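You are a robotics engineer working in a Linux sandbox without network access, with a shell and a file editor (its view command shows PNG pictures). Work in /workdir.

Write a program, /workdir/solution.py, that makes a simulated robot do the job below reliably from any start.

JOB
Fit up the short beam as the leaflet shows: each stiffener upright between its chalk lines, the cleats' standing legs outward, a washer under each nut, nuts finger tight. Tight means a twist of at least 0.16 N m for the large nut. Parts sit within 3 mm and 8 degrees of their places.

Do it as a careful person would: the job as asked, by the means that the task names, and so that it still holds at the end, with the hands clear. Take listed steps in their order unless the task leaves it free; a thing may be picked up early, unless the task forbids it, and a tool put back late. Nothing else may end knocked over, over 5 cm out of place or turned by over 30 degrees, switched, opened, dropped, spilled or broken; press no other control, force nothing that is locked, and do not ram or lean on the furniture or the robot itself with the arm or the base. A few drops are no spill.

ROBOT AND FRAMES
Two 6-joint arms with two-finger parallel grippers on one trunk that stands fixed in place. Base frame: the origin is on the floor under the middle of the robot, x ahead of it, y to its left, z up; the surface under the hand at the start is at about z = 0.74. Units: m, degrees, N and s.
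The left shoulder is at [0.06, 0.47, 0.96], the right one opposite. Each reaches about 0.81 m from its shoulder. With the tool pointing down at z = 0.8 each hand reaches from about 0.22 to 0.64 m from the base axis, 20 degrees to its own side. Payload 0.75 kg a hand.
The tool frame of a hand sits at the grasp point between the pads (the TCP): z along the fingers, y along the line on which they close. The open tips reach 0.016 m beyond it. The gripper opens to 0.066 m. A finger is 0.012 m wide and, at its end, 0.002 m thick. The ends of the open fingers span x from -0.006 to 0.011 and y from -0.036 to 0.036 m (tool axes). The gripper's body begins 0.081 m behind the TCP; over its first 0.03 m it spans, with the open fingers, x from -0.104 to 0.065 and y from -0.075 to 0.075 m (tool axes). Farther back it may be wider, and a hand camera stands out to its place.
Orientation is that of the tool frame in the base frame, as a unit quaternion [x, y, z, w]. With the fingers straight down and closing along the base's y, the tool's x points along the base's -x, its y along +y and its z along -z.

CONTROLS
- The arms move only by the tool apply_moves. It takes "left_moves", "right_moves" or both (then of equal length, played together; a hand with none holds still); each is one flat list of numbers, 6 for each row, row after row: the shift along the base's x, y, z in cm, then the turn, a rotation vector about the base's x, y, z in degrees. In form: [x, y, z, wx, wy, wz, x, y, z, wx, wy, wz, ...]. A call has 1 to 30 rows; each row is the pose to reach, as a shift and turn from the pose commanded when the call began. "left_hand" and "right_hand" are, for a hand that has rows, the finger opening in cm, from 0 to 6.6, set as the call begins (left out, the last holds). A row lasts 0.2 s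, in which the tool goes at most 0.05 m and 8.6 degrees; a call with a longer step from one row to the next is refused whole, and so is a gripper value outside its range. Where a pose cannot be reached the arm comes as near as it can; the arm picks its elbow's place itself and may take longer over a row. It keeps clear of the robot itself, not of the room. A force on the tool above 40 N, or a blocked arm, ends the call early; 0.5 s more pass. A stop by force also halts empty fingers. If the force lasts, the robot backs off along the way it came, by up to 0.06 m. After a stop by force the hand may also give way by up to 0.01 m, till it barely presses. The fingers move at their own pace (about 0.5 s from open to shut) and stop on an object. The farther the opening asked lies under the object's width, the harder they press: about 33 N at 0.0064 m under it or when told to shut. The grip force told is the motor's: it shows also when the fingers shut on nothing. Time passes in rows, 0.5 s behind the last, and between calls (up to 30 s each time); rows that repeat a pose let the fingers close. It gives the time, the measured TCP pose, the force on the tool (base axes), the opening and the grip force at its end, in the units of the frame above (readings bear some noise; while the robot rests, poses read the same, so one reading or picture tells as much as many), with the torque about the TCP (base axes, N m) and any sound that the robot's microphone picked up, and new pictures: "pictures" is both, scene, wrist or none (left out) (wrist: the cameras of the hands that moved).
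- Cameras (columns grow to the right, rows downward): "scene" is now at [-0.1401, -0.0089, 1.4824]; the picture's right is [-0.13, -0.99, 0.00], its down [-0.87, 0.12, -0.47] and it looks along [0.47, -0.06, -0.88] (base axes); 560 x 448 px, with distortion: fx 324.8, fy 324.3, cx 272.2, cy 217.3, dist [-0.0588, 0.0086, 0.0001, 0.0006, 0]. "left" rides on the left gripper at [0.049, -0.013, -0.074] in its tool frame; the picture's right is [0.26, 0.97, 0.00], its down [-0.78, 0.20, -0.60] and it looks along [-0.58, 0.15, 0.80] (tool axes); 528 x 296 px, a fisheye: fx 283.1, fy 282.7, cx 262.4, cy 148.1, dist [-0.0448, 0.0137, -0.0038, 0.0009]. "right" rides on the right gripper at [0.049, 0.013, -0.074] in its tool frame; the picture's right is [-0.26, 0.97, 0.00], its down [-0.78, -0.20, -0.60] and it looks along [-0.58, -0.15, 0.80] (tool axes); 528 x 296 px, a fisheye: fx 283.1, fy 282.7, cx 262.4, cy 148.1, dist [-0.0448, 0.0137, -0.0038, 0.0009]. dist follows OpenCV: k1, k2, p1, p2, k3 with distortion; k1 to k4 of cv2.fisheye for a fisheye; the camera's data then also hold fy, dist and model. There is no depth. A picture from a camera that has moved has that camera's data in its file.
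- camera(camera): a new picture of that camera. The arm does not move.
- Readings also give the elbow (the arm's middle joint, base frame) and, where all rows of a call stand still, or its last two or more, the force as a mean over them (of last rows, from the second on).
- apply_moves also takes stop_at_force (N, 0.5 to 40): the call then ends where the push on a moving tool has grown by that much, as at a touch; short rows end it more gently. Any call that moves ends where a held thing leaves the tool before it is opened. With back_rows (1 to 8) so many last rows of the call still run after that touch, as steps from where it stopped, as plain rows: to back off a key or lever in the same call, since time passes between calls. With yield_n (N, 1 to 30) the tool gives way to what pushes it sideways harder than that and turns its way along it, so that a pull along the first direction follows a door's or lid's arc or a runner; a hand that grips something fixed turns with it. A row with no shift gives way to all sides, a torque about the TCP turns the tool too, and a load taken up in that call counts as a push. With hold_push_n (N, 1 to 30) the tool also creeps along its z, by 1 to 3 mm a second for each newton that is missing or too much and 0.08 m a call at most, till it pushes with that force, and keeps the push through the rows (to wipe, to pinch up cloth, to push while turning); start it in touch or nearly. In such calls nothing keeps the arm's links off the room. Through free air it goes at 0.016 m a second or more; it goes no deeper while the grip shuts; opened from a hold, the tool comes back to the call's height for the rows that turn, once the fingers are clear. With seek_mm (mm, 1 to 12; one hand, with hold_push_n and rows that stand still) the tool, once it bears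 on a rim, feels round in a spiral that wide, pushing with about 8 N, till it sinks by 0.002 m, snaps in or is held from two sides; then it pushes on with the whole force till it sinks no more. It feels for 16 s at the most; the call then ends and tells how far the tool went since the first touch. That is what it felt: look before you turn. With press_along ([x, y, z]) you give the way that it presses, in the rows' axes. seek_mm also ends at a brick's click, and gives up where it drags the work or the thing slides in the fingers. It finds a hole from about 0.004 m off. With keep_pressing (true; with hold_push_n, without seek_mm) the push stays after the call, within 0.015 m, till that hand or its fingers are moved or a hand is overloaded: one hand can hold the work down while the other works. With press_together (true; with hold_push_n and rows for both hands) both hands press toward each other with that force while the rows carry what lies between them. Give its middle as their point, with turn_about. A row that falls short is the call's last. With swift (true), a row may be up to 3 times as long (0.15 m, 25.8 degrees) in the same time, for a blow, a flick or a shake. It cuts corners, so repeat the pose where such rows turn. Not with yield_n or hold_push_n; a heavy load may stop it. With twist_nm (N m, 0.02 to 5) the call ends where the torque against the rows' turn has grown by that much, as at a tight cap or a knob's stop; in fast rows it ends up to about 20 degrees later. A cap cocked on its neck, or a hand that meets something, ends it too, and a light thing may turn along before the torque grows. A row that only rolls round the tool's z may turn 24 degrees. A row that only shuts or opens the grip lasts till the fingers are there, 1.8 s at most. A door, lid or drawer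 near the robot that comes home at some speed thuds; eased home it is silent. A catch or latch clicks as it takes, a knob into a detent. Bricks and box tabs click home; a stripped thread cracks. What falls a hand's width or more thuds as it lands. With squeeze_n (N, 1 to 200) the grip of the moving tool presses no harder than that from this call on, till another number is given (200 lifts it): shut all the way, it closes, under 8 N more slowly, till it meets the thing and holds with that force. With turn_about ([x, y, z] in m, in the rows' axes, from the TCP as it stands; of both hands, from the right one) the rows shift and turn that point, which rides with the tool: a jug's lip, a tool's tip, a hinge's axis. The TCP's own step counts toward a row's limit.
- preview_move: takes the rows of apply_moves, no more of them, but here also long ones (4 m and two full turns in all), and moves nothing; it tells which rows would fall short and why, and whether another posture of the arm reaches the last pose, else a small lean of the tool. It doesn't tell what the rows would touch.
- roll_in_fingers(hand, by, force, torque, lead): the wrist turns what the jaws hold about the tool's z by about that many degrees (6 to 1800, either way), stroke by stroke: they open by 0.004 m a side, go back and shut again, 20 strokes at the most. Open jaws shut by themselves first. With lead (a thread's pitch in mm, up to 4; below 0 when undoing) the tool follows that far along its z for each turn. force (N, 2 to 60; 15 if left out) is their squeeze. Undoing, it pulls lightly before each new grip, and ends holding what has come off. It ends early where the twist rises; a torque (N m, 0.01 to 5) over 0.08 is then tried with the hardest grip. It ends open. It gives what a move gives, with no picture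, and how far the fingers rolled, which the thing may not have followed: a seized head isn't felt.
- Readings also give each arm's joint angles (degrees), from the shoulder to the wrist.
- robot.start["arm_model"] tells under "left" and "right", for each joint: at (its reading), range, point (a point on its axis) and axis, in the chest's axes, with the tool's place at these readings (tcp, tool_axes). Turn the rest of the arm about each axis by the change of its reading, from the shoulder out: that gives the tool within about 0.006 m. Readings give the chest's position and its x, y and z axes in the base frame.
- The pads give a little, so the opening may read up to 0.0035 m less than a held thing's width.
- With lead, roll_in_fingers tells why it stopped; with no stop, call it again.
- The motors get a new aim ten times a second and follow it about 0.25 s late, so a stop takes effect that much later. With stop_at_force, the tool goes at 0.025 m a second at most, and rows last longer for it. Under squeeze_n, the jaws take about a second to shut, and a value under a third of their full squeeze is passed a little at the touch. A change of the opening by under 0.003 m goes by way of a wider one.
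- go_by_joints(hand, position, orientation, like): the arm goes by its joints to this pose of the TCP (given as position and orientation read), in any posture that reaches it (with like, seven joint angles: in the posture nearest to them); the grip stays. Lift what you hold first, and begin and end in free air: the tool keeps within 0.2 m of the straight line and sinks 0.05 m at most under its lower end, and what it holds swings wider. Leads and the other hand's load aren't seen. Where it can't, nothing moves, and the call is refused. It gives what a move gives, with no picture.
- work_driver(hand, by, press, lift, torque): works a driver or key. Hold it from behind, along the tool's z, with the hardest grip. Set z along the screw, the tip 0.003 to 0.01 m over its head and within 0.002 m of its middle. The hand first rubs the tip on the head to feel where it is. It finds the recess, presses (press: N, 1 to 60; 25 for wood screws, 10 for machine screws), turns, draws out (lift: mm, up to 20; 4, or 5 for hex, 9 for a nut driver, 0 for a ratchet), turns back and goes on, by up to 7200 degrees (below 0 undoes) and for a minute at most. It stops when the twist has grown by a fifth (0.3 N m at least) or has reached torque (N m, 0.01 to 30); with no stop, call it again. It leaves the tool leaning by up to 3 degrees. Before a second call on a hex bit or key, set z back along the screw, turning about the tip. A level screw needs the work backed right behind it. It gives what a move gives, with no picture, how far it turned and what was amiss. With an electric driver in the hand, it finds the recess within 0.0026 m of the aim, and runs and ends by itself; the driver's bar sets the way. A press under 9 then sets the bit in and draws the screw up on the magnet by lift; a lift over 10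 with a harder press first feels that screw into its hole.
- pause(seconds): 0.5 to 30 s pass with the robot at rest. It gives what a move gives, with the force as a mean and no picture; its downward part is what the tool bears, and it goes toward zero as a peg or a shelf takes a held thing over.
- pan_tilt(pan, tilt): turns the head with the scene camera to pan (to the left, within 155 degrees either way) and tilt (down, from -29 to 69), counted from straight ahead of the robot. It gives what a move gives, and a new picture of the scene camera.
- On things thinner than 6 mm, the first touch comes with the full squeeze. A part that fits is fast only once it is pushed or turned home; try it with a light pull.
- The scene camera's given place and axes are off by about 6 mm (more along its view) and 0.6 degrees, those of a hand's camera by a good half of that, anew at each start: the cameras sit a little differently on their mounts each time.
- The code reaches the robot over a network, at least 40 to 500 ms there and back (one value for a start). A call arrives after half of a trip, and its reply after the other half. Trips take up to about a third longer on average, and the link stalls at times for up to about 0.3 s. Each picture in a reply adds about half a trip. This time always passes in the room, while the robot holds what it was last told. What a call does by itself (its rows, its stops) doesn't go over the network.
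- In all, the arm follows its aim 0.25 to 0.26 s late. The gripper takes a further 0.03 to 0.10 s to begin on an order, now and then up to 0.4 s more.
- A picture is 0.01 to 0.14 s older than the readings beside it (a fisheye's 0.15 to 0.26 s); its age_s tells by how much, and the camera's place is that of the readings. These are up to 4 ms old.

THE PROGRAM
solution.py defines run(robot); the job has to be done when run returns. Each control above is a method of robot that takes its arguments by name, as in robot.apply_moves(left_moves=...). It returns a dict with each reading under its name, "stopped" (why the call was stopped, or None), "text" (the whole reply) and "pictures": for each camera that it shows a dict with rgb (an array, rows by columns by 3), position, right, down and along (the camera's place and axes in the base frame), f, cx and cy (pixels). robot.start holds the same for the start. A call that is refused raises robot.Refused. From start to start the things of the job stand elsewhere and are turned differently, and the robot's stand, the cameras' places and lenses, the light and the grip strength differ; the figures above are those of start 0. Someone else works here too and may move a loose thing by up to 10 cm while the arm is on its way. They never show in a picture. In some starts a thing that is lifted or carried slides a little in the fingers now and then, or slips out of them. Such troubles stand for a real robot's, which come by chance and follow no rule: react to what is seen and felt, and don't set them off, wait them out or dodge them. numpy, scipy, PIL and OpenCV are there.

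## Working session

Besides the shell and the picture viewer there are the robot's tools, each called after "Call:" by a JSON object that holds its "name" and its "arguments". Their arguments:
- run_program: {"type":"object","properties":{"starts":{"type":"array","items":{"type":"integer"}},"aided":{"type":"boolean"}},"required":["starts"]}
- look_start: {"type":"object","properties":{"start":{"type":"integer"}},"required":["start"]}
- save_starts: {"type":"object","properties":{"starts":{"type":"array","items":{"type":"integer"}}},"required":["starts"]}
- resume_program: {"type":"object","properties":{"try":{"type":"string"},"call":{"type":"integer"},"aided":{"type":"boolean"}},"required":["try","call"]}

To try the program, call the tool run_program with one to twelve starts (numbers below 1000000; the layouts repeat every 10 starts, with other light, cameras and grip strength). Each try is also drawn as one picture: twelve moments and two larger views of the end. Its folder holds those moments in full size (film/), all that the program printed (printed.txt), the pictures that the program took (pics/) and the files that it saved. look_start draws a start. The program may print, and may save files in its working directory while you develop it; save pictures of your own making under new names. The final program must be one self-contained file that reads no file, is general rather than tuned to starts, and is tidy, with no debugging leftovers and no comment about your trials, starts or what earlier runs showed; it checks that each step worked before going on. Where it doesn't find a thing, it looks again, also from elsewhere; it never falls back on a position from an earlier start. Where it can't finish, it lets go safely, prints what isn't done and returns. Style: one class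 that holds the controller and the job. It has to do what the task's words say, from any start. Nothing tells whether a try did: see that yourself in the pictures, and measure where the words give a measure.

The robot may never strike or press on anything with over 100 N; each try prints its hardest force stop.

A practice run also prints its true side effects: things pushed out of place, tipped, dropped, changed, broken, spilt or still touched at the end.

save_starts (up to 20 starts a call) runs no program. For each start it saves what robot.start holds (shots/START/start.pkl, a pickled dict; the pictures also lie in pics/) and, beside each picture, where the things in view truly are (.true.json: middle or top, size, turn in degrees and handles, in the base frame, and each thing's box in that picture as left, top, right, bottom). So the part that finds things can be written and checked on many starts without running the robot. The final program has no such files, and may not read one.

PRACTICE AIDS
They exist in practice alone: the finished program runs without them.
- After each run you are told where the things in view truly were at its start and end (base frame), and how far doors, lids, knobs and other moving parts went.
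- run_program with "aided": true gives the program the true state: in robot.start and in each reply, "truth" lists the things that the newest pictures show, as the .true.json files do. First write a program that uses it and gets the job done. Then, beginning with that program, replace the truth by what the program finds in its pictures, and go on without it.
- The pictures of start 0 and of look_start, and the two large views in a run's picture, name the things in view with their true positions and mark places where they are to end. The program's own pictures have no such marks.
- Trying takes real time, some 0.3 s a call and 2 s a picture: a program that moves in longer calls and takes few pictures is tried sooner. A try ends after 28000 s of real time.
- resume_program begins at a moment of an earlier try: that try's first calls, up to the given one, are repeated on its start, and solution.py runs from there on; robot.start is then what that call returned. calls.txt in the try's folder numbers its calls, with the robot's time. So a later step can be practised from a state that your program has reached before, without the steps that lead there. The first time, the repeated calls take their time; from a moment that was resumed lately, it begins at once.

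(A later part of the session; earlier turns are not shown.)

```bash
cd /workdir && ls && wc -l src/*.py && cat build.sh mk.sh && cat tail.py
```

```text
__pycache__
a.txt
b.txt
ba.py
build.sh
cal1.pkl
cal1.py
cal2.py
cal3.pkl
cal3.py
cal4.py
dev.py
e1.py
e2.py
e3.py
e4.py
ed.py
extra.py
fin1.py
fin2.py
first.pkl
fr1.py
geo.py
kin.py
lk.py
main.py
main_t23.py
mk.sh
mont.py
ovm.py
pics
pv.py
rec.py
resume.py
rp.py
runs
shots
sl.sh
solution.py
src
src_bak1
src_bak2
src_bak3
src_bak4
src_old
src_old2
st.py
start0
t1.py
t10.py
t11.py
t12.py
t13.py
t14.py
t15.py
t16.py
t17.py
t18.py
t18.txt
t19.py
t2.py
t20.py
t21.py
t22.py
t23.py
t23_heavy.txt
t24.py
t25.py
t26.py
t3.py
t4.py
t5.py
t6.py
t7.py
t8.py
t9.py
tail.py
up.py
v
vis.py
x1.py
x2.py
   232 src/a_base.py
   352 src/b_shapes.py
   460 src/c_vision.py
   300 src/d_control.py
   306 src/e_find.py
   212 src/f_plan.py
   291 src/g_handle.py
   160 src/h_nuts.py
   134 src/i_job.py
  2447 total
#!/bin/bash
cd /workdir; cat src/[a-y]_*.py > main.py; python3 -c "import main"
#!/bin/bash
cd /workdir; ./build.sh && cat main.py tail.py "$@" > solution.py && python3 -c "import solution"


# ======== development tail
import pickle, time, traceback, os, sys
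np.set_printoptions(precision=1,suppress=True,linewidth=250)
NAMES={'stiffener plate':'stiffener','end cleat':'cleat','thick washer':'washer','large nut':'nut'}
class Rec:
    def __init__(s,robot):
        s._r=robot; s.start=robot.start; s.Refused=robot.Refused; s._f=open('log.pkl','wb'); s.n=0; s.truth=[]; s._put('start',{},robot.start)
    def _put(s,name,kw,r):
        r=dict(r); s.truth=r.get('truth') or s.truth; s.time=r.get('time_s',getattr(s,'time',0))
        r['pictures']={k:{**{a:b for a,b in p.items() if a!='rgb'},'png':cv2.imencode('.png',p['rgb'][:,:,::-1])[1].tobytes()} for k,p in r.get('pictures',{}).items()}
        pickle.dump((name,kw,r),s._f); s._f.flush()
    def __getattr__(s,name):
        def f(**kw):
            r=getattr(s._r,name)(**kw); s.n+=1; s._put(name,kw,r)
            snd=[l for l in r['text'].split('\n') if 'sound' in l or 'heard' in l]
            if r.get('stopped') or snd: LOG(f"   !{s.n}",(r.get('stopped') or '')[:110],*snd)
            return r
        return f
_lf=[]
def LOG(*a):
    if not _lf: _lf.append(open('dev.txt','w'))
    print(*a,file=_lf[0],flush=True)
def show(pic,items,name=None,s=1.5):
    im=cv2.resize(np.clip(pic.rgb[:,:,::-1]*(0.75+0.25*pic.free[...,None]),0,255).astype(np.uint8),None,fx=s,fy=s,interpolation=cv2.INTER_CUBIC).copy()
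    for k,(thing,pose,*b) in enumerate(items):
        e=seen_edges(pic,thing,pose,b[0] if b else ())
        if len(e):
            for p in pixels_of(pic,carry(pose,e[:,:3])): cv2.circle(im,tuple(np.rint(((p+0.5)*s-0.5)*16).astype(int).tolist()),12,[(0,255,0),(255,0,255),(0,255,255),(255,255,0)][k%4],-1,cv2.LINE_AA,4)
    if name: cv2.imwrite(name,im)
    return im
class Dev(BeamFitter):
    def __init__(s,robot): super().__init__(Rec(robot)); os.makedirs('ov',exist_ok=True); s.lastfit=None
    def tag(s): return f"{s.robot.n}/{s.robot.time:.0f}s"
    def rel(s,pose): p=inverse(s.beam)@pose; return f"{p[:3,3]*1000} y{yaw_of(p)/DEG:.0f}"+f" L{lean_of(p)/DEG:.0f}"*bool(lean_of(p)>0.1)
    def true(s,kind,pose):
        t=[t for t in s.robot.truth if NAMES.get(t['name'])==kind.split()[-1]]
        if not t: return ''
        t=min(t,key=lambda t:np.linalg.norm(t['centre'][:2]-pose[:2,3])); return f"true {t['centre'][:2]} z{t['foot_top_z'][0]} y{t['yaw']:.0f} t{t['tilt']}"
    def state(s):
        with open('states.pkl','ab') as f: pickle.dump((s.robot.n,{k:v for k,v in vars(s).items() if k not in('robot','reply','lastfit','faults','bf','prepare')}),f)
    def keep(s,pic,what,items,**more):
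        show(pic,items,f"ov/{s.robot.n:04d}_{what}.jpg")
        with open('looks.pkl','ab') as f: pickle.dump(dict(n=s.robot.n,what=what,pose=pic.pose,free=np.packbits(pic.free),beam=s.beam,things=s.things,**more),f)
    def convincing(s,pic,kind,fit): s.lastfit=fit; return super().convincing(pic,kind,fit)
    def convincing_stray(s,pic,kind,fit):
        r=super().convincing_stray(pic,kind,fit)
        if r or not s.lastfit: s.lastfit=fit
        return r
    def fs(s,f): return f"s{f.share:.2f} q{f.quality:.2f} n{f.size:.0f}" if f else 'nofit'
    def sight_beam(s,hand,pic): s.bf=super().sight_beam(hand,pic); return s.bf
    def learn_arm(s,h): r=super().learn_arm(h); LOG(s.tag(),'arm',h,r,s.beam[:3,3]*1000,s.arms[h].offsets/DEG,s.arms[h].mount[:3,3]*1000); return r
    def survey(s): super().survey(); LOG(s.tag(),'survey',' '.join(f"{t.kind[:2]}{np.rint(t.pose[:2,3]*1000).astype(int)}" for t in s.things if t.seat is None))
    def notice(s,pic,kind):
        n=len(s.things); super().notice(pic,kind); s.keep(pic,'notice_'+kind,[(SHAPES[t.kind],t.pose) for t in s.all_of(kind)])
        if pic.fisheye: LOG(s.tag(),'notice',kind,[(t.kind,s.rel(t.pose)) for t in s.things[n:]])
    def advance(s,kind): s.state(); return super().advance(kind)
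    def next_leg(s,kind):
        t=time.process_time(); r=super().next_leg(kind)
        if r: p,i,l=r; LOG(s.tag(),'PLAN',kind,s.rel(p.pose),'->',i,l.manner,l.take.grip.hand,f"c{l.cost:.1f} t{to_polar(l.take.grip.hand,l.take.tool)[4]/DEG:.0f} h{heading_of(l.take.tool)/DEG:.0f}>{heading_of(l.put)/DEG:.0f} {time.process_time()-t:.0f}s")
        return r
    def look(s,h):
        a=s.arms[h]; b=a.hold; pic=super().look(h)
        if a.part:
            d=untwist(a.hold@inverse(b)); tool=s.tool(h)
            LOG(s.tag(),' held',(a.hold[:3,3]-b[:3,3])*1000,d[3:]/DEG,'same' if a.hold is b else '','beam',s.fs(s.bf),'at',s.rel(tool@a.hold),f"lean{lean_of(tool@a.hold)/DEG:.1f}",s.true(a.part.kind,tool))
            s.keep(pic,'held',[(SHAPES[a.part.kind],tool@a.hold),(SHAPES['beam'],s.beam,s.solids(fixed=False)+placed(SHAPES[a.part.kind],tool@a.hold))],hold=b,hand=h,kind=a.part.kind,tool=tool)
        return pic
    def sight_part(s,pic,part,*a):
        b=part.pose; s.lastfit=None; r=super().sight_part(pic,part,*a)
        LOG(s.tag(),' see',r,s.fs(s.lastfit),s.rel(part.pose),'moved',(part.pose-b)[:3,3]*1000,'beam',s.fs(s.bf),s.true(part.kind,part.pose))
        s.keep(pic,'see',[(SHAPES[part.kind],s.lastfit.pose if s.lastfit else part.pose,s.solids(part))],guess=b,kind=part.kind); return r
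    def grasp(s,part,grip):
        h=grip.hand
        try: super().grasp(part,grip)
        finally: LOG(s.tag(),' grasp w',s.reply[h+'_grip_width'],s.reply[h+'_finger_force'],'off',s.arms[h].part and untwist(s.arms[h].hold@grip.pose)[[0,2,4]]*(1000,1000,57))
    def move(s,h,goal,*a,**k):
        r=super().move(h,goal,*a,**k)
        if k.get('free')==False: LOG(s.tag(),'  contact move err',gap(goal,s.tool(h))[:3]*1000,'F',s.reply[h+'_force'],s.arms[h].part and s.rel(s.tool(h)@s.arms[h].hold))
        return r
    def is_seated(s,pic,part,seat,*a):
        r=super().is_seated(pic,part,seat,*a); LOG(s.tag(),' seated',r,s.rel(part.pose),f"lean{lean_of(part.pose)/DEG:.1f}",'beam',s.fs(s.bf),s.true(part.kind,part.pose))
        s.keep(pic,'seated',[(SHAPES[part.kind],part.pose,s.solids(part)),(SHAPES['beam'],s.beam,s.solids(fixed=False))],kind=part.kind); return r
    def upgrade(s):
        for t in s.things: vars(t).setdefault('stray',False); vars(t).setdefault('confirmed',False)
        vars(s).setdefault('refuted',[])
        for a in s.arms.values(): vars(a).setdefault('grip',None)
    def best_strokes(s,nut):
        t=time.process_time(); w=super().best_strokes(nut); LOG(s.tag(),' strokes',w and f"{w.grip.hand} t{to_polar(w.grip.hand,w.grip.pose)[4]/DEG:.0f} {(np.array([w.low,*w.turns,w.high])+heading_of(w.grip.pose))/DEG} op{w.opening} {time.process_time()-t:.0f}s"); return w
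    def sight_nut(s,pic,nut,*a):
        b=nut.pose; r=super().sight_nut(pic,nut,*a); LOG(s.tag(),f"  nut {r} z{(nut.pose-s.seat_of(nut))[2,3]*1000:.1f} d{(nut.pose-b)[:3,3]*1000} {wrap(yaw_of(nut.pose)-yaw_of(b),60*DEG)/DEG:.0f}",s.true('nut',nut.pose).split(']')[-1],'|',' '.join(getattr(s,'sk',[]))); s.sk=[]
        s.keep(pic,'nut',[(SHAPES['nut'],nut.pose,s.solids(nut))],guess=b); return r
    def stroke(s,nut,way,start,end,step,press=0.0):
        h=way.grip.hand; y=s.true('nut',nut.pose).split()[-2:-1]; r=super().stroke(nut,way,start,end,step,press); y2=s.true('nut',nut.pose).split()[-2:-1]
        d=f"{(float(y[0][1:])-float(y2[0][1:])+20)%360-20:.0f}" if y and y2 else ''
        s.sk=getattr(s,'sk',[])+[f"{(start-end)/DEG:.0f}>{d}:{s.twist_felt(h)*100:.0f}"+'!'*r[0]+f"w{s.reply[h+'_grip_width']*1000:.0f}"]; return r
    def tighten(s,*a): s.sk=getattr(s,'sk',[])+['T']; return super().tighten(*a)
def print(*a,**k):
    import builtins
    builtins.print(*a,**k)
    if 'file' not in k: LOG('PRINT',*a,*([traceback.format_exc()] if sys.exc_info()[0] not in (None,RuntimeError) else []))
def run(robot):
    s=Dev(robot)
    try: s.do_job()
    except Exception: LOG(traceback.format_exc()); raise
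    finally: LOG(s.tag(),'END',{k:s.undone(k) for k in STEPS})
```

```bash
cd /workdir && cat src/a_base.py src/b_shapes.py
```

```text
"""Fits up the short beam: stiffeners, cleats, washers and nuts, in the leaflet's order."""

from functools import lru_cache
from itertools import product
from types import SimpleNamespace

import cv2
import numpy as np
from scipy.optimize import linear_sum_assignment
from scipy.spatial import ConvexHull
from scipy.spatial.transform import Rotation

SIDE = {"left": 1, "right": -1}
UP = np.array([0.0, 0.0, 1.0])
DEG = np.pi / 180


# ---------------------------------------------------------------- poses (4 x 4 matrices)

def rot_x(a):
    c, s = np.cos(a), np.sin(a)
    return np.array([[1, 0, 0], [0, c, -s], [0, s, c]])


def rot_y(a):
    c, s = np.cos(a), np.sin(a)
    return np.array([[c, 0, s], [0, 1, 0], [-s, 0, c]])


def rot_z(a):
    c, s = np.cos(a), np.sin(a)
    return np.array([[c, -s, 0], [s, c, 0], [0, 0, 1]])


def frame(point=(0, 0, 0), axes=np.eye(3)):
    pose = np.eye(4)
    pose[:3, :3], pose[:3, 3] = axes, point
    return pose


def level(point, yaw=0.0):
    return frame(point, rot_z(yaw))


def pointing(point, heading=0.0, tilt=0.0, roll=0.0):
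    """A tool pose with the fingers down, their tips swung toward the heading by the tilt."""
    return frame(point, rot_z(heading) @ rot_x(roll) @ rot_y(np.pi - tilt))


def inverse(pose):
    return frame(-pose[:3, :3].T @ pose[:3, 3], pose[:3, :3].T)


def carry(pose, points):
    return np.asarray(points, float) @ pose[:3, :3].T + pose[:3, 3]


def shifted(pose, shift):
    return frame(pose[:3, 3] + shift, pose[:3, :3])


def turn_of(axes):
    return Rotation.from_matrix(axes).as_rotvec()


def twist(step):
    return frame(step[:3], Rotation.from_rotvec(step[3:]).as_matrix())


def untwist(pose):
    return np.r_[pose[:3, 3], turn_of(pose[:3, :3])]


def gap(start, end):
    """Shift and turn from one pose to another, in the axes in which both are given."""
    return np.r_[end[:3, 3] - start[:3, 3], turn_of(end[:3, :3] @ start[:3, :3].T)]


def moved(pose, step):
    return frame(pose[:3, 3] + step[:3], Rotation.from_rotvec(step[3:]).as_matrix() @ pose[:3, :3])


def between(start, end, stride, turn=6 * DEG):
    """Poses on the straight way from start (left out) to end."""
    step = gap(start, end)
    count = int(max(np.linalg.norm(step[:3]) / stride, np.linalg.norm(step[3:]) / turn)) + 1
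    return [moved(start, step * (i + 1) / count) for i in range(count)]


def adjoint(pose):
    axes = pose[:3, :3]
    return np.block([[axes, np.cross(pose[:3, 3], axes.T).T], [np.zeros((3, 3)), axes]])


def yaw_of(pose):
    return np.arctan2(pose[1, 0], pose[0, 0])


def heading_of(tool):
    return np.arctan2(-tool[0, 1], tool[1, 1])


def lean_of(pose):
    return np.arccos(np.clip(pose[2, 2], -1, 1))


def wrap(angle, period=2 * np.pi):
    return (angle + period / 2) % period - period / 2


def apart(a, b):
    """Level distance between two poses."""
    return np.linalg.norm(a[:2, 3] - b[:2, 3])


# ---------------------------------------------------------------- the arms

SHOULDER = {hand: np.array([0.06, 0.47 * side, 0.96]) for hand, side in SIDE.items()}
UPPER_ARM, FOREARM, WRIST_TO_TCP, REACH = np.array([0.05955, 0.0, 0.3]), 0.3, 0.1997, 0.602
TOOL_AXES = np.array([[0.0, 0, 1], [0, 1, 0], [-1, 0, 0]])
MOUNT = {"left": twist(np.array([0.04887, -0.01327, -0.0738, -0.54311, -0.4185, 1.26417])),
         "right": twist(np.array([0.04887, 0.01327, -0.0738, -0.44648, -0.58197, 1.7599]))}


def chain(hand, q):
    """The tool's pose at these joint angles, with a point on each joint's axis and the axes."""
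    waist = rot_z(q[0])
    upper = waist @ rot_y(q[1])
    fore = upper @ rot_y(q[2])
    pitch = fore @ rot_x(q[3]) @ rot_y(q[4])
    spin = pitch @ rot_x(q[5])
    shoulder = SHOULDER[hand]
    elbow = shoulder + upper @ UPPER_ARM
    wrist = elbow + fore[:, 0] * FOREARM
    tool = frame(wrist + spin[:, 0] * WRIST_TO_TCP, spin @ TOOL_AXES)
    points = np.array([shoulder, shoulder, elbow, wrist, wrist, wrist])
    axes = np.array([UP, waist[:, 1], waist[:, 1], fore[:, 0], pitch[:, 1], spin[:, 0]])
    return tool, points, axes


def forward(hand, q):
    return chain(hand, q)[0]


def jacobian(hand, q, about=None):
    tool, points, axes = chain(hand, q)
    return np.r_[np.cross(axes, (tool[:3, 3] if about is None else about) - points).T, axes.T]


def stretch(hand, tool):
    """Distance from the shoulder to the wrist."""
    return np.linalg.norm(tool[:3, 3] - tool[:3, 2] * WRIST_TO_TCP - SHOULDER[hand])


def solve_joints(hand, tool):
    """Joint angles for a tool pose, elbow up; beyond reach, those of the stretched arm."""
    wrist = tool[:3, 3] - tool[:3, 2] * WRIST_TO_TCP - SHOULDER[hand]
    upper = np.linalg.norm(UPPER_ARM)
    span = min(np.linalg.norm(wrist), upper + FOREARM - 0.002)
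    waist, rise = np.arctan2(wrist[1], wrist[0]), np.arctan2(wrist[2], np.hypot(*wrist[:2]))
    at_shoulder = np.arccos(np.clip((upper ** 2 + span ** 2 - FOREARM ** 2) / (2 * upper * span), -1, 1))
    at_wrist = np.arccos(np.clip((FOREARM ** 2 + span ** 2 - upper ** 2) / (2 * FOREARM * span), -1, 1))
    shoulder = np.arctan2(UPPER_ARM[2], UPPER_ARM[0]) - rise - at_shoulder
    rest = (rot_z(waist) @ rot_y(at_wrist - rise)).T @ tool[:3, :3] @ TOOL_AXES.T
    return np.array([waist, shoulder, at_wrist - rise - shoulder, np.arctan2(rest[1, 0], -rest[2, 0]),
                     np.arccos(np.clip(rest[0, 0], -1, 1)), np.arctan2(rest[0, 1], rest[0, 2])])


def read_pose(reply, hand):
    return frame(reply[hand + "_position"], Rotation.from_quat(reply[hand + "_orientation"]).as_matrix())


def read_joints(reply, hand):
    """The motors' angles, sharpened with the finer reading of the tool's position."""
    angles, side = np.radians(reply[hand + "_joint angles"]), SIDE[hand]
    q = np.array([-side * angles[0], angles[1], angles[3] - np.pi / 2, -side * angles[4], angles[5],
                  -side * angles[6]])
    trust = np.r_[[1 / 0.00007] * 3, [1 / 0.0012] * 3]
    rows = jacobian(hand, q) * trust[:, None]
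    miss = gap(forward(hand, q), read_pose(reply, hand)) * trust
    return q + np.linalg.solve(rows.T @ rows + np.eye(6) / 0.001 ** 2, rows.T @ miss)


def weights(hand, q, load):
    """The torques on the joints from the arm's own weight and from its load."""
    tool, points, axes = chain(hand, q)
    shoulder, elbow, wrist = points[1:4]
    masses = [(1, (shoulder + elbow) / 2, 0.8), (2, 0.55 * elbow + 0.45 * wrist, 0.35),
              (3, 0.1 * elbow + 0.9 * wrist, 0.4), (5, tool[:3, 3] - 0.125 * tool[:3, 2], 0.6)]
    own = sum(np.where(np.arange(6) <= last, (axes * np.cross(at - points, -9.81 * mass * UP)).sum(1), 0)
              for last, at, mass in masses)
    return own, (axes * np.cross(tool[:3, 3] - points, -9.81 * load * UP)).sum(1)


def shoulder_torque(hand, q, load):
    return sum(weights(hand, q, load))[1]


def rest_band(hand, q, load):
    """How far each joint rests from its aim after turning forward (row 0) or backward (row 1)."""
    own, held = weights(hand, q, load)
    sag = np.array([0, 0.23, 0.13, 0, 0, 0]) * own + np.array([0, 0.23, 0.25, 0.5, 0.5, 0]) * held
    friction = np.array([0.18, 0.65, 0.3, 0.2, 0.22, 0.24]) + np.array([0, 0.088, 0.07, 0, 0, 0]) * np.abs(own + held)
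    return np.array([sag - friction, sag + friction]) * DEG


def with_shoulder_at(hand, q, angle, point):
    """Joint angles that keep a point of the tool frame in place with the shoulder at another angle; the tool leans."""
    goal, free, trust = forward(hand, q) @ frame(point), np.arange(6) != 1, np.repeat([1, 0.01], 3)
    q = np.where(free, q, angle)
    for _ in range(6):
        now = forward(hand, q) @ frame(point)
        rows = jacobian(hand, q, now[:3, 3])[:, free] * trust[:, None]
        q[free] += np.clip(np.linalg.lstsq(rows, gap(now, goal) * trust, rcond=None)[0], -0.3, 0.3)
    return q


def to_polar(hand, tool):
    """A tool pose as the wrist's radius and bearing from the shoulder, height, heading from the bearing, tilt, roll."""
    x, y, _ = tool[:3, 3] - tool[:3, 2] * WRIST_TO_TCP - SHOULDER[hand]
    bearing, axes = np.arctan2(y, x), tool[:3, :3]
    return np.array([np.hypot(x, y), bearing, tool[2, 3], wrap(heading_of(tool) - bearing),
                     np.arctan2(-axes[2, 0], -axes[2, 2]), np.arcsin(axes[2, 1])])


def from_polar(hand, polar, reach=0.598):
    """The pose for these polar values, drawn in toward the shoulder where it is out of reach."""
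    radius, bearing, height, heading, tilt, roll = polar
    tool = pointing((0, 0, height), bearing + heading, tilt, roll)
    wrist = tool[:3, 3] - tool[:3, 2] * WRIST_TO_TCP - SHOULDER[hand]
    radius = min(radius, np.sqrt(reach ** 2 - wrist[2] ** 2))
    return shifted(tool, (radius * rot_z(bearing)[:, 0] - wrist) * (1, 1, 0))


# ---------------------------------------------------------------- shapes of the things
# An edge is a table of samples: place (3), step to the next sample (3), is-a-bright-line, weight.
# A solid is a convex body with its planes and corners. A post is a cylinder, whose outline depends on the view.

def line(a, b, step=0.003, bright=False, weight=1.0):
    a, b = np.array(a, float), np.array(b, float)
    count = max(2, round(np.linalg.norm(b - a) / step))
    places = a + np.outer((np.arange(count) + 0.5) / count, b - a)
    return np.c_[places, np.tile(np.r_[(b - a) / count, bright, weight], (count, 1))]


def path(corners, closed=False, **style):
    corners = list(corners) + [corners[0]] * closed
    return np.vstack([line(a, b, **style) for a, b in zip(corners, corners[1:])])


def ring(centre, radius, count=24, axes=(0, 1), weight=1.0):
    angle = (np.arange(count) + 0.5) * 2 * np.pi / count
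    u, v = np.eye(3)[list(axes)]
    out = np.outer(np.cos(angle), u) + np.outer(np.sin(angle), v)
    ahead = np.outer(-np.sin(angle), u) + np.outer(np.cos(angle), v)
    return np.c_[np.array(centre) + radius * out, ahead * radius * 2 * np.pi / count, np.tile([0, weight], (count, 1))]


def solid(planes, corners):
    return SimpleNamespace(planes=planes, corners=corners, low=corners.min(0), high=corners.max(0))


def hull(corners):
    body = ConvexHull(np.array(corners, float))
    distinct = np.unique(np.round(body.equations, 6), axis=0, return_index=True)[1]
    return solid(body.equations[distinct], body.points[body.vertices])


def box(low, high):
    return hull(list(product(*zip(low, high))))


def drum(x, y, radius, low, high):
    return hull([(x + radius * np.cos(a), y + radius * np.sin(a), z)
                 for a in np.arange(16) * np.pi / 8 for z in (low, high)])


def rectangle(half_x, half_y, z):
    return [(-half_x, -half_y, z), (half_x, -half_y, z), (half_x, half_y, z), (-half_x, half_y, z)]


def wire(body, step):
    """Points along the edges of a solid."""
    faces = ConvexHull(body.corners).simplices
    pairs = {tuple(sorted((face[i], face[i - 1]))) for face in faces for i in range(3)}
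    return np.vstack([body.corners] + [line(*body.corners[list(pair)], step)[:, :3] for pair in sorted(pairs)])


def shape(edges=(), solids=(), posts=(), step=None):
    """With a step, the shape also gets points to test against the solids of others."""
    return SimpleNamespace(edges=np.vstack([np.zeros((0, 8)), *edges]), solids=list(solids), posts=list(posts),
                           points=np.vstack([wire(body, step) for body in solids]) if step else None)


def placed(thing, pose):
    return [solid(body.planes @ inverse(pose), carry(pose, body.corners)) for body in thing.solids]


def depth_in(body, points):
    """How deep points lie in a solid; below zero outside."""
    return -(points @ body.planes[:, :3].T + body.planes[:, 3]).max(1)


def joined(thing, other, pose):
    """One shape of a thing and another that stands at this pose in its frame."""
    edges = np.c_[carry(pose, other.edges[:, :3]), other.edges[:, 3:6] @ pose[:3, :3].T, other.edges[:, 6:]]
    return shape([thing.edges, edges], thing.solids + placed(other, pose), thing.posts, step=0.007)


def clearance(thing, pose, solids, enough=0.012):
    points, back, least = carry(pose, thing.points), inverse(pose), enough
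    low, high = points.min(0) - enough, points.max(0) + enough
    for body in solids:
        if (body.low < high).all() and (body.high > low).all():
            corners = carry(back, body.corners)
            near = points[((points > body.low - enough) & (points < body.high + enough)).all(1)]
            least = min(least, -depth_in(body, near).max(initial=-enough),
                        *(-depth_in(own, corners).max() for own in thing.solids))
    return least


# The beam's frame lies under its middle, on the bearers, with y along it.
BENCH_Z, BEARER, FLANGE_TOP, WEB_TOP, STUD_TOP = 0.74, 0.012, 0.082, 0.0435, 0.0684
HALF_LENGTH, HALF_OUTER, HALF_INNER = 0.2, 0.08, 0.0726
STUD_X, STUD_Y, CHALK_Y = 0.028, 0.15, 0.045


def beam_shape():
    end, outer, inner, fillet = HALF_LENGTH, HALF_OUTER, HALF_INNER, 0.0053
    edges, posts = [], []
    solids = [box((-inner, -end, FLANGE_TOP - WEB_TOP), (inner, end, WEB_TOP))]
    for a in (-1, 1):
        solids += [box((a * inner, -end, 0), (a * outer, end, FLANGE_TOP)),
                   box((-0.1, a * 0.08, -BEARER), (0.1, a * 0.12, 0))]
        for x, z, weight in ((outer, FLANGE_TOP, 1), (inner, FLANGE_TOP, 1), (outer, 0, 0.5),
                             (inner, WEB_TOP + fillet, 0.5)):
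            edges.append(line((a * x, -end, z), (a * x, end, z), 0.004, weight=weight))
        edges.append(line((-0.066, a * end, WEB_TOP), (0.066, a * end, WEB_TOP)))
        for b in (-1, 1):
            chalk, x, y = a * CHALK_Y + b * 0.0075, a * STUD_X, b * STUD_Y
            edges += [line((a * outer, b * end, 0), (a * outer, b * end, FLANGE_TOP)),
                      line((a * inner, b * end, WEB_TOP + fillet), (a * inner, b * end, FLANGE_TOP)),
                      line((-0.06, chalk, WEB_TOP), (0.06, chalk, WEB_TOP), bright=True),
                      line((a * inner, chalk, FLANGE_TOP), (a * outer, chalk, FLANGE_TOP), bright=True),
                      path([(a * 0.083, b * 0.08, 0), (a * 0.1, b * 0.08, 0), (a * 0.1, b * 0.12, 0),
                            (a * 0.083, b * 0.12, 0)], weight=0.4),
                      ring((x, y, STUD_TOP), 0.00592, weight=2)]
            solids.append(drum(x, y, 0.008, WEB_TOP, STUD_TOP - 0.001))
            posts.append((np.array([x, y, WEB_TOP]), np.array([x, y, STUD_TOP - 0.002]), 0.008))
    return shape(edges, solids, posts)


# The frame of any other thing lies in the middle of its underside.
PLATE_HALF, PLATE_THICK, PLATE_TALL = 0.072, 0.008, 0.038
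CLEAT_BACK, CLEAT_HALF, CLEAT_TALL, CLEAT_THICK, CLEAT_HOLE_X = 0.0375, 0.055, 0.05, 0.006, -0.0125
WASHER_RADIUS, WASHER_THICK = 0.015, 0.004
NUT_FLATS, NUT_TALL, PITCH = 0.024, 0.013, 0.002
SLOT_Z, PEG_Z, PEGS_X = 0.003, 0.016, (np.arange(4) - 1.5) * 0.054


def plate_shape(snipe=0.008):
    a, b, top = PLATE_HALF, PLATE_THICK / 2, PLATE_TALL
    profile = [(-a, top), (-a, snipe), (snipe - a, 0), (a - snipe, 0), (a, snipe), (a, top)]
    edges = [path([(x, y, z) for x, z in profile], closed=True) for y in (-b, b)]
    edges += [line((x, -b, top), (x, b, top), 0.0015, weight=2) for x in (-a, a)]
    return shape(edges, [hull([(x, y, z) for x, z in profile for y in (-b, b)])], step=0.005)


def cleat_shape(bore=0.0089, hole_z=0.0314):
    """The standing leg is at the +x end."""
    back, half, tall, thick = CLEAT_BACK, CLEAT_HALF, CLEAT_TALL, CLEAT_THICK
    profile = [(-back, 0), (-back, thick), (back - thick, thick), (back - thick, tall), (back, tall), (back, 0)]
    edges = [path([(x, y, z) for x, z in profile], closed=True) for y in (-half, half)]
    edges += [line((x, -half, z), (x, half, z), weight=0.6 if z == 0 else 1) for x, z in profile]
    for y in (-STUD_X, STUD_X):
        edges.append(ring((CLEAT_HOLE_X, y, thick), bore, weight=2))
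        edges += [ring((x, y, hole_z), bore, axes=(1, 2), weight=0.6) for x in (back - thick, back)]
    legs = [box((-back, -half, 0), (back, half, thick)), box((back - thick, -half, 0), (back, half, tall))]
    return shape(edges, legs, step=0.005)


def washer_shape(bore=0.0086):
    top = WASHER_THICK
    return shape([ring((0, 0, top), WASHER_RADIUS, 40), ring((0, 0, top), bore, 28),
                  ring((0, 0, 0), WASHER_RADIUS, 40, weight=0.7)], [drum(0, 0, WASHER_RADIUS, 0, top)], step=0.02)


def nut_shape(bore=0.008):
    """A flat faces along x."""
    corners = [(NUT_FLATS / np.sqrt(3) * np.cos(a), NUT_FLATS / np.sqrt(3) * np.sin(a))
               for a in (np.arange(6) + 0.5) * np.pi / 3]
    edges = [path([(x, y, z) for x, y in corners], closed=True, step=0.002) for z in (0, NUT_TALL)]
    edges += [line((x, y, 0), (x, y, NUT_TALL), 0.002) for x, y in corners]
    edges += [ring((0, 0, z), bore, weight=0.6) for z in (0, NUT_TALL)]
    return shape(edges, [hull([(x, y, z) for x, y in corners for z in (0, NUT_TALL)])], step=0.007)


def lugs(start, end, half):
    return [path([(a * start, -half, 0.0013), (a * end, -half, 0.0013), (a * end, half, 0.0013),
                  (a * start, half, 0.0013)]) for a in (-1, 1)]


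def holder_shape(long=0.0807, half=0.0152, top=0.012):
    edges = [path(rectangle(long, half, top), closed=True), *lugs(long, 0.0947, half)]
    edges += [line((-long, y, 0), (long, y, 0), weight=0.5) for y in (-half, half)]
    return shape(edges, [box((-long, -half, 0), (long, half, top)), box((-0.095, -half, 0), (0.095, half, 0.002))])


def rack_shape(long=0.1, half=0.0165, top=0.004):
    edges = [path(rectangle(long, half, top), closed=True), *lugs(long, 0.1145, half)]
    edges += [ring((x, 0, PEG_Z + WASHER_THICK), 0.008, 12) for x in PEGS_X]
    posts = [drum(x, 0, 0.0115, top, PEG_Z) for x in PEGS_X]
    return shape(edges, [box((-0.115, -half, 0), (0.115, half, top))] + posts)


def leaflet_shape(half=0.2125, foot=-0.0893, head=0.06, top=0.266):
    """The sheet leans back toward +x."""
    sheet = [(foot, -half, 0), (head, -half, top), (head, half, top), (foot, half, 0)]
    return shape([path(sheet, closed=True, step=0.006)], [hull(sheet + [(0.1, -0.1, 0), (0.1, 0.1, 0)])])


SHAPES = {"beam": beam_shape(), "holder": holder_shape(), "rack": rack_shape(), "leaflet": leaflet_shape(),
          "stiffener": plate_shape(), "cleat": cleat_shape(), "washer": washer_shape(), "nut": nut_shape()}
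SHAPES["full holder"] = joined(SHAPES["holder"], SHAPES["stiffener"], level((0, 0, SLOT_Z)))
PERIOD = {"beam": 180, "full holder": 180, "rack": 180, "leaflet": 360, "stiffener": 180, "cleat": 360, "washer": 10,
          "nut": 60}
CHANNEL = shape(solids=[box((-0.085, -0.21, WEB_TOP), (0.085, 0.21, 0.3))])
PLATFORM = box((-0.3, -0.7, 0.7), (0.184, 0.7, 0.862))
BENCH_TOP = box((0, -1, 0.6), (1, 1, BENCH_Z - 0.005))

# How a part can come to rest: upright first. A cleat may also lie on its back, or stand like a tent.
RESTS = {"stiffener": [rot_x(angle * DEG) for angle in (0, 90, -90)], "washer": [np.eye(3)],
         "cleat": [rot_y(angle * DEG) for angle in (0, 90, 212.5)], "nut": [rot_y(angle * DEG) for angle in (0, 90)]}


def rest_of(kind, pose):
    """The number of the rest to which a pose is nearest."""
    return int(np.argmax([rest[2] @ pose[2, :3] for rest in RESTS[kind]]))


@lru_cache
def filling(kind):
    """Points all through a part."""
    points = []
    for body in SHAPES[kind].solids:
        spans = (np.linspace(low, high, max(2, int((high - low) / 0.007) + 1)) for low, high in zip(body.low, body.high))
        grid = np.array(list(product(*spans)))
        points += [body.corners, grid[depth_in(body, grid) > -0.0001]]
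    return np.vstack(points)


def middle_of(kind, pose):
    return carry(pose, filling(kind).mean(0))


def part_kind(width, opening, mass, tips, lead, seats=(), release=0.0, entry=0.0, probe=0.0, hover=0.05):
    """The fingertips reach down to tips, and lead ahead of the middle when tilted. Seats are in the beam's frame.
    Coming down, the part first meets the beam at entry over its seat, and is surely in after a further probe."""
    return SimpleNamespace(**locals())


STUDS = [(a * STUD_X, b * STUD_Y) for b in (1, -1) for a in (1, -1)]
WASHER_Z, NUT_Z = WEB_TOP + CLEAT_THICK, WEB_TOP + CLEAT_THICK + WASHER_THICK
STEPS = "stiffener", "cleat", "washer", "nut"
KINDS = {
    "stiffener": part_kind(width=PLATE_THICK, opening=0.026, mass=0.34, tips=0.014, lead=0.01, release=0.02,
                           seats=[level((0, a * CHALK_Y, WEB_TOP)) for a in (1, -1)],
                           entry=FLANGE_TOP - WEB_TOP, probe=0.013, hover=0.05),
    "cleat": part_kind(width=CLEAT_THICK, opening=0.026, mass=0.6, tips=0.02, lead=0.012, release=0.02,
                       seats=[level((0, a * (STUD_Y - CLEAT_HOLE_X), WEB_TOP), a * np.pi / 2) for a in (1, -1)],
                       entry=STUD_TOP - WEB_TOP, probe=0.01, hover=0.048),
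    "washer": part_kind(width=2 * WASHER_RADIUS, opening=0.04, mass=0.0, tips=-0.004, lead=0.008, release=0.034,
                        seats=[level((x, y, WASHER_Z)) for x, y in STUDS],
                        entry=STUD_TOP - WASHER_Z, probe=0.009, hover=0.035),
    "nut": part_kind(width=NUT_FLATS, opening=0.036, mass=0.0, tips=0.0035, lead=0.007, release=0.032,
                     seats=[level((x, y, NUT_Z)) for x, y in STUDS], entry=STUD_TOP - NUT_Z, probe=0.003, hover=0.032)}


def grip_pose(kind, tilt, tips, along=0.0, turn=0):
    """The tool's pose in the frame of a part that it holds."""
    lean, heading = np.sin(tilt * DEG), (turn + 90 * (kind in ("cleat", "nut"))) * DEG
    height = tips + max(0.011 * lean, -0.006 * lean)
    middle = np.array([CLEAT_BACK - CLEAT_THICK / 2 if kind == "cleat" else 0, 0, height])
    middle += along * rot_z(heading - wrap(turn * DEG, np.pi) * (kind == "cleat"))[:, 0]
    tool = pointing(middle, heading, tilt * DEG)
    return shifted(tool, rot_z(heading)[:, 0] * KINDS[kind].lead * lean - TIP * tool[:3, 2])


def grips_for(kind, on_floor=False, dragging=False):
    """The grips worth trying on a kind of part. One that only drags it may be off centre and askew."""
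    facts, tilts = KINDS[kind], (0, 10, -10, 20, -20, 25, 30, 33, 36, 40, 43, 46, 50)
    offsets, turns = {"stiffener": ((0, -0.01, -0.02), (0,)), "cleat": ((0, -0.008), (0, 180))}.get(kind, ((0,), (0,)))
    shallow = kind == "washer" and on_floor
    if shallow:
        offsets = (0.003,)
    elif dragging:
        tilts = (0, -15, 15, 25, 35, 45)
        offsets, turns = {"stiffener": ((0, -0.03, 0.03), (0,)), "nut": ((0, -0.003, -0.005), (0,)),
                          "cleat": ((0, -0.025, 0.025, -0.042, 0.042), (0, 180, 25, -25, 155, 205))}[kind]
    grips = []
    for hand, tilt, along, turn in product(SIDE, tilts, offsets, turns):
        tips = 0.0005 if shallow else facts.tips + 0.006 * (kind == "stiffener" and tilt > 42)
        off_centre = (along / 0.0055) ** 2 if kind == "nut" else abs(along) * (15 if dragging else 60)
        cost = (tilt / 40) ** 2 * (1 + 2 * shallow) + off_centre + (turn % 180 > 0)
        grips.append(SimpleNamespace(hand=hand, cost=cost, pose=grip_pose(kind, tilt, tips, along, turn),
                                     width=facts.width, opening=facts.opening + 0.012 * (turn % 180 > 0)))
    return grips


def rescue_grips(kind, rest):
    """Grips on a part that has fallen over, and the attitudes from which it then tips to a better rest.
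    A stiffener is taken by its long edges, a cleat on its back by its toe, and one like a tent by its holes."""
    if kind == "stiffener":
        tips, axes, width, opening = (-0.012, 0.001 - PLATE_THICK / 2, PLATE_TALL / 2), rot_x(-np.pi / 2), 0.038, 0.052
        tilts, leans = (0, 12, -12, 25, 35), ()
    elif kind == "nut":
        tips, axes, width, opening = (0.008, 0, NUT_TALL / 2), rot_y(-np.pi / 2), NUT_FLATS, 0.038
        tilts, leans = (0, 20, -20), (35, 145, 45, 135)
    elif rest == 1:
        tips, axes, width, opening = (-0.006, 0, CLEAT_THICK / 2), rot_y(-np.pi / 2) @ rot_z(np.pi / 2), 0.006, 0.03
        tilts, leans = (0, 20, -20, 35, 45), (35, 44, 52)
    else:
        tips, axes, width, opening = (CLEAT_HOLE_X, 0, 0.007), rot_y(np.pi), 0.038, 0.051
        tilts, leans = (0, 10, -10), (124, 131, 138)
    grips = []
    for hand, tilt, turn in product(SIDE, tilts, (0, np.pi)):
        pose = frame(tips, axes) @ pointing(0.005 * abs(np.sin(tilt * DEG)) * UP, turn, tilt * DEG)
        grips.append(SimpleNamespace(hand=hand, cost=(tilt / 30) ** 2, width=width, opening=opening,
                                     pose=pose @ frame((-0.0045, 0, -TIP))))
    return grips, [rot_y(lean * DEG) for lean in leans]


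def on_nut(way, point, turn):
    """The tool's pose on a nut at a point. Beyond the way's plain turns it rolls about its own z instead."""
    grip, plain = way.grip.pose, np.clip(turn, *way.turns)
    middle = frame(carry(inverse(grip), NUT_TALL / 2 * UP))
    return level(point, plain) @ grip @ middle @ level((0, 0, 0), (turn - plain) / grip[2, 2]) @ inverse(middle)


def screwed(pose, turn):
    """A nut's pose after a clockwise turn on its stud."""
    return level(pose[:3, 3] - PITCH * turn / (2 * np.pi) * UP, yaw_of(pose) - turn)


# The hand in the tool frame; a finger's y counts outward from the jaw's face.
TIP = 0.016


def on_finger(points, side, opening):
    return np.array([(x, side * (opening / 2 + y), z) for x, y, z in points])


@lru_cache(maxsize=64)
def finger_shape(opening):
    """The fingers as the hand's camera sees them."""
    far_edge = [(-0.0009, 0.0001, 0.014), (-0.0103, 0.0027, -0.012), (-0.0204, 0.0055, -0.04)]
    back_edge = [(0.01, 0.003, 0.014), (0.0125, 0.0087, 0.001), (0.0151, 0.0144, -0.012), (0.0184, 0.021, -0.028)]
    tip_edge = [(0.0104, 0, 0.0162), (-0.0001, -0.0001, 0.016)]
    window_edge = [(0.0037, 0.00185, -0.0026), (0.0115, 0.0061, -0.0435)]
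    blade = tip_edge + far_edge + back_edge + [(0.0104, 0.002, TIP), (0, 0.002, TIP), (-0.0103, 0.0144, -0.012),
                                               (0.021, 0.0257, -0.04), (0.0204, 0.0055, -0.038),
                                               (-0.0204, 0.0257, -0.04)]
    heel = [(x, y, z) for x, z in ((0.021, -0.039), (0.031, -0.048), (0.033, -0.056), (0.028, -0.068),
                                   (-0.029, -0.068), (-0.0204, -0.039)) for y in (0.0055, 0.031)]
    edges, bodies = [], []
    for side in (-1, 1):
        edges += [path(on_finger(tip_edge, side, opening), step=0.0013, weight=2)]
        edges += [path(on_finger(points, side, opening), step=0.002) for points in (far_edge, back_edge, window_edge)]
        bodies += [wire(hull(on_finger(points, side, opening)), 0.005) for points in (blade, heel)]
    return shape(edges), bodies


@lru_cache(maxsize=64)
def hand_shape(hand, opening):
    """The room that the hand takes: fingers, rail, camera, housing and wrist."""
    outline = ((-0.006, TIP, 0, 0.002), (0.011, TIP, 0, 0.002), (-0.022, -0.04, 0.004, 0.026),
               (0.032, -0.049, 0.005, 0.028), (-0.025, -0.08, 0.005, 0.03), (0.028, -0.08, 0.005, 0.03))
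    finger = [(x, y, z) for x, z, *sides in outline for y in sides]
    camera = [(x, MOUNT[hand][1, 3] * 1.15 + y, z) for y in (-0.01, 0.01)
              for x, z in ((0.02, -0.085), (0.053, -0.071), (0.066, -0.082), (0.06, -0.097), (0.02, -0.105))]
    solids = [hull(on_finger(finger, side, opening)) for side in (-1, 1)]
    solids += [hull(camera), box((-0.024, -0.075, -0.11), (0.024, 0.075, -0.078)),
               box((-0.104, -0.035, -0.135), (-0.02, 0.035, -0.095)), box((-0.035, -0.035, -0.23), (0.035, 0.035, -0.1))]
    return shape(solids=solids, step=0.007)
```

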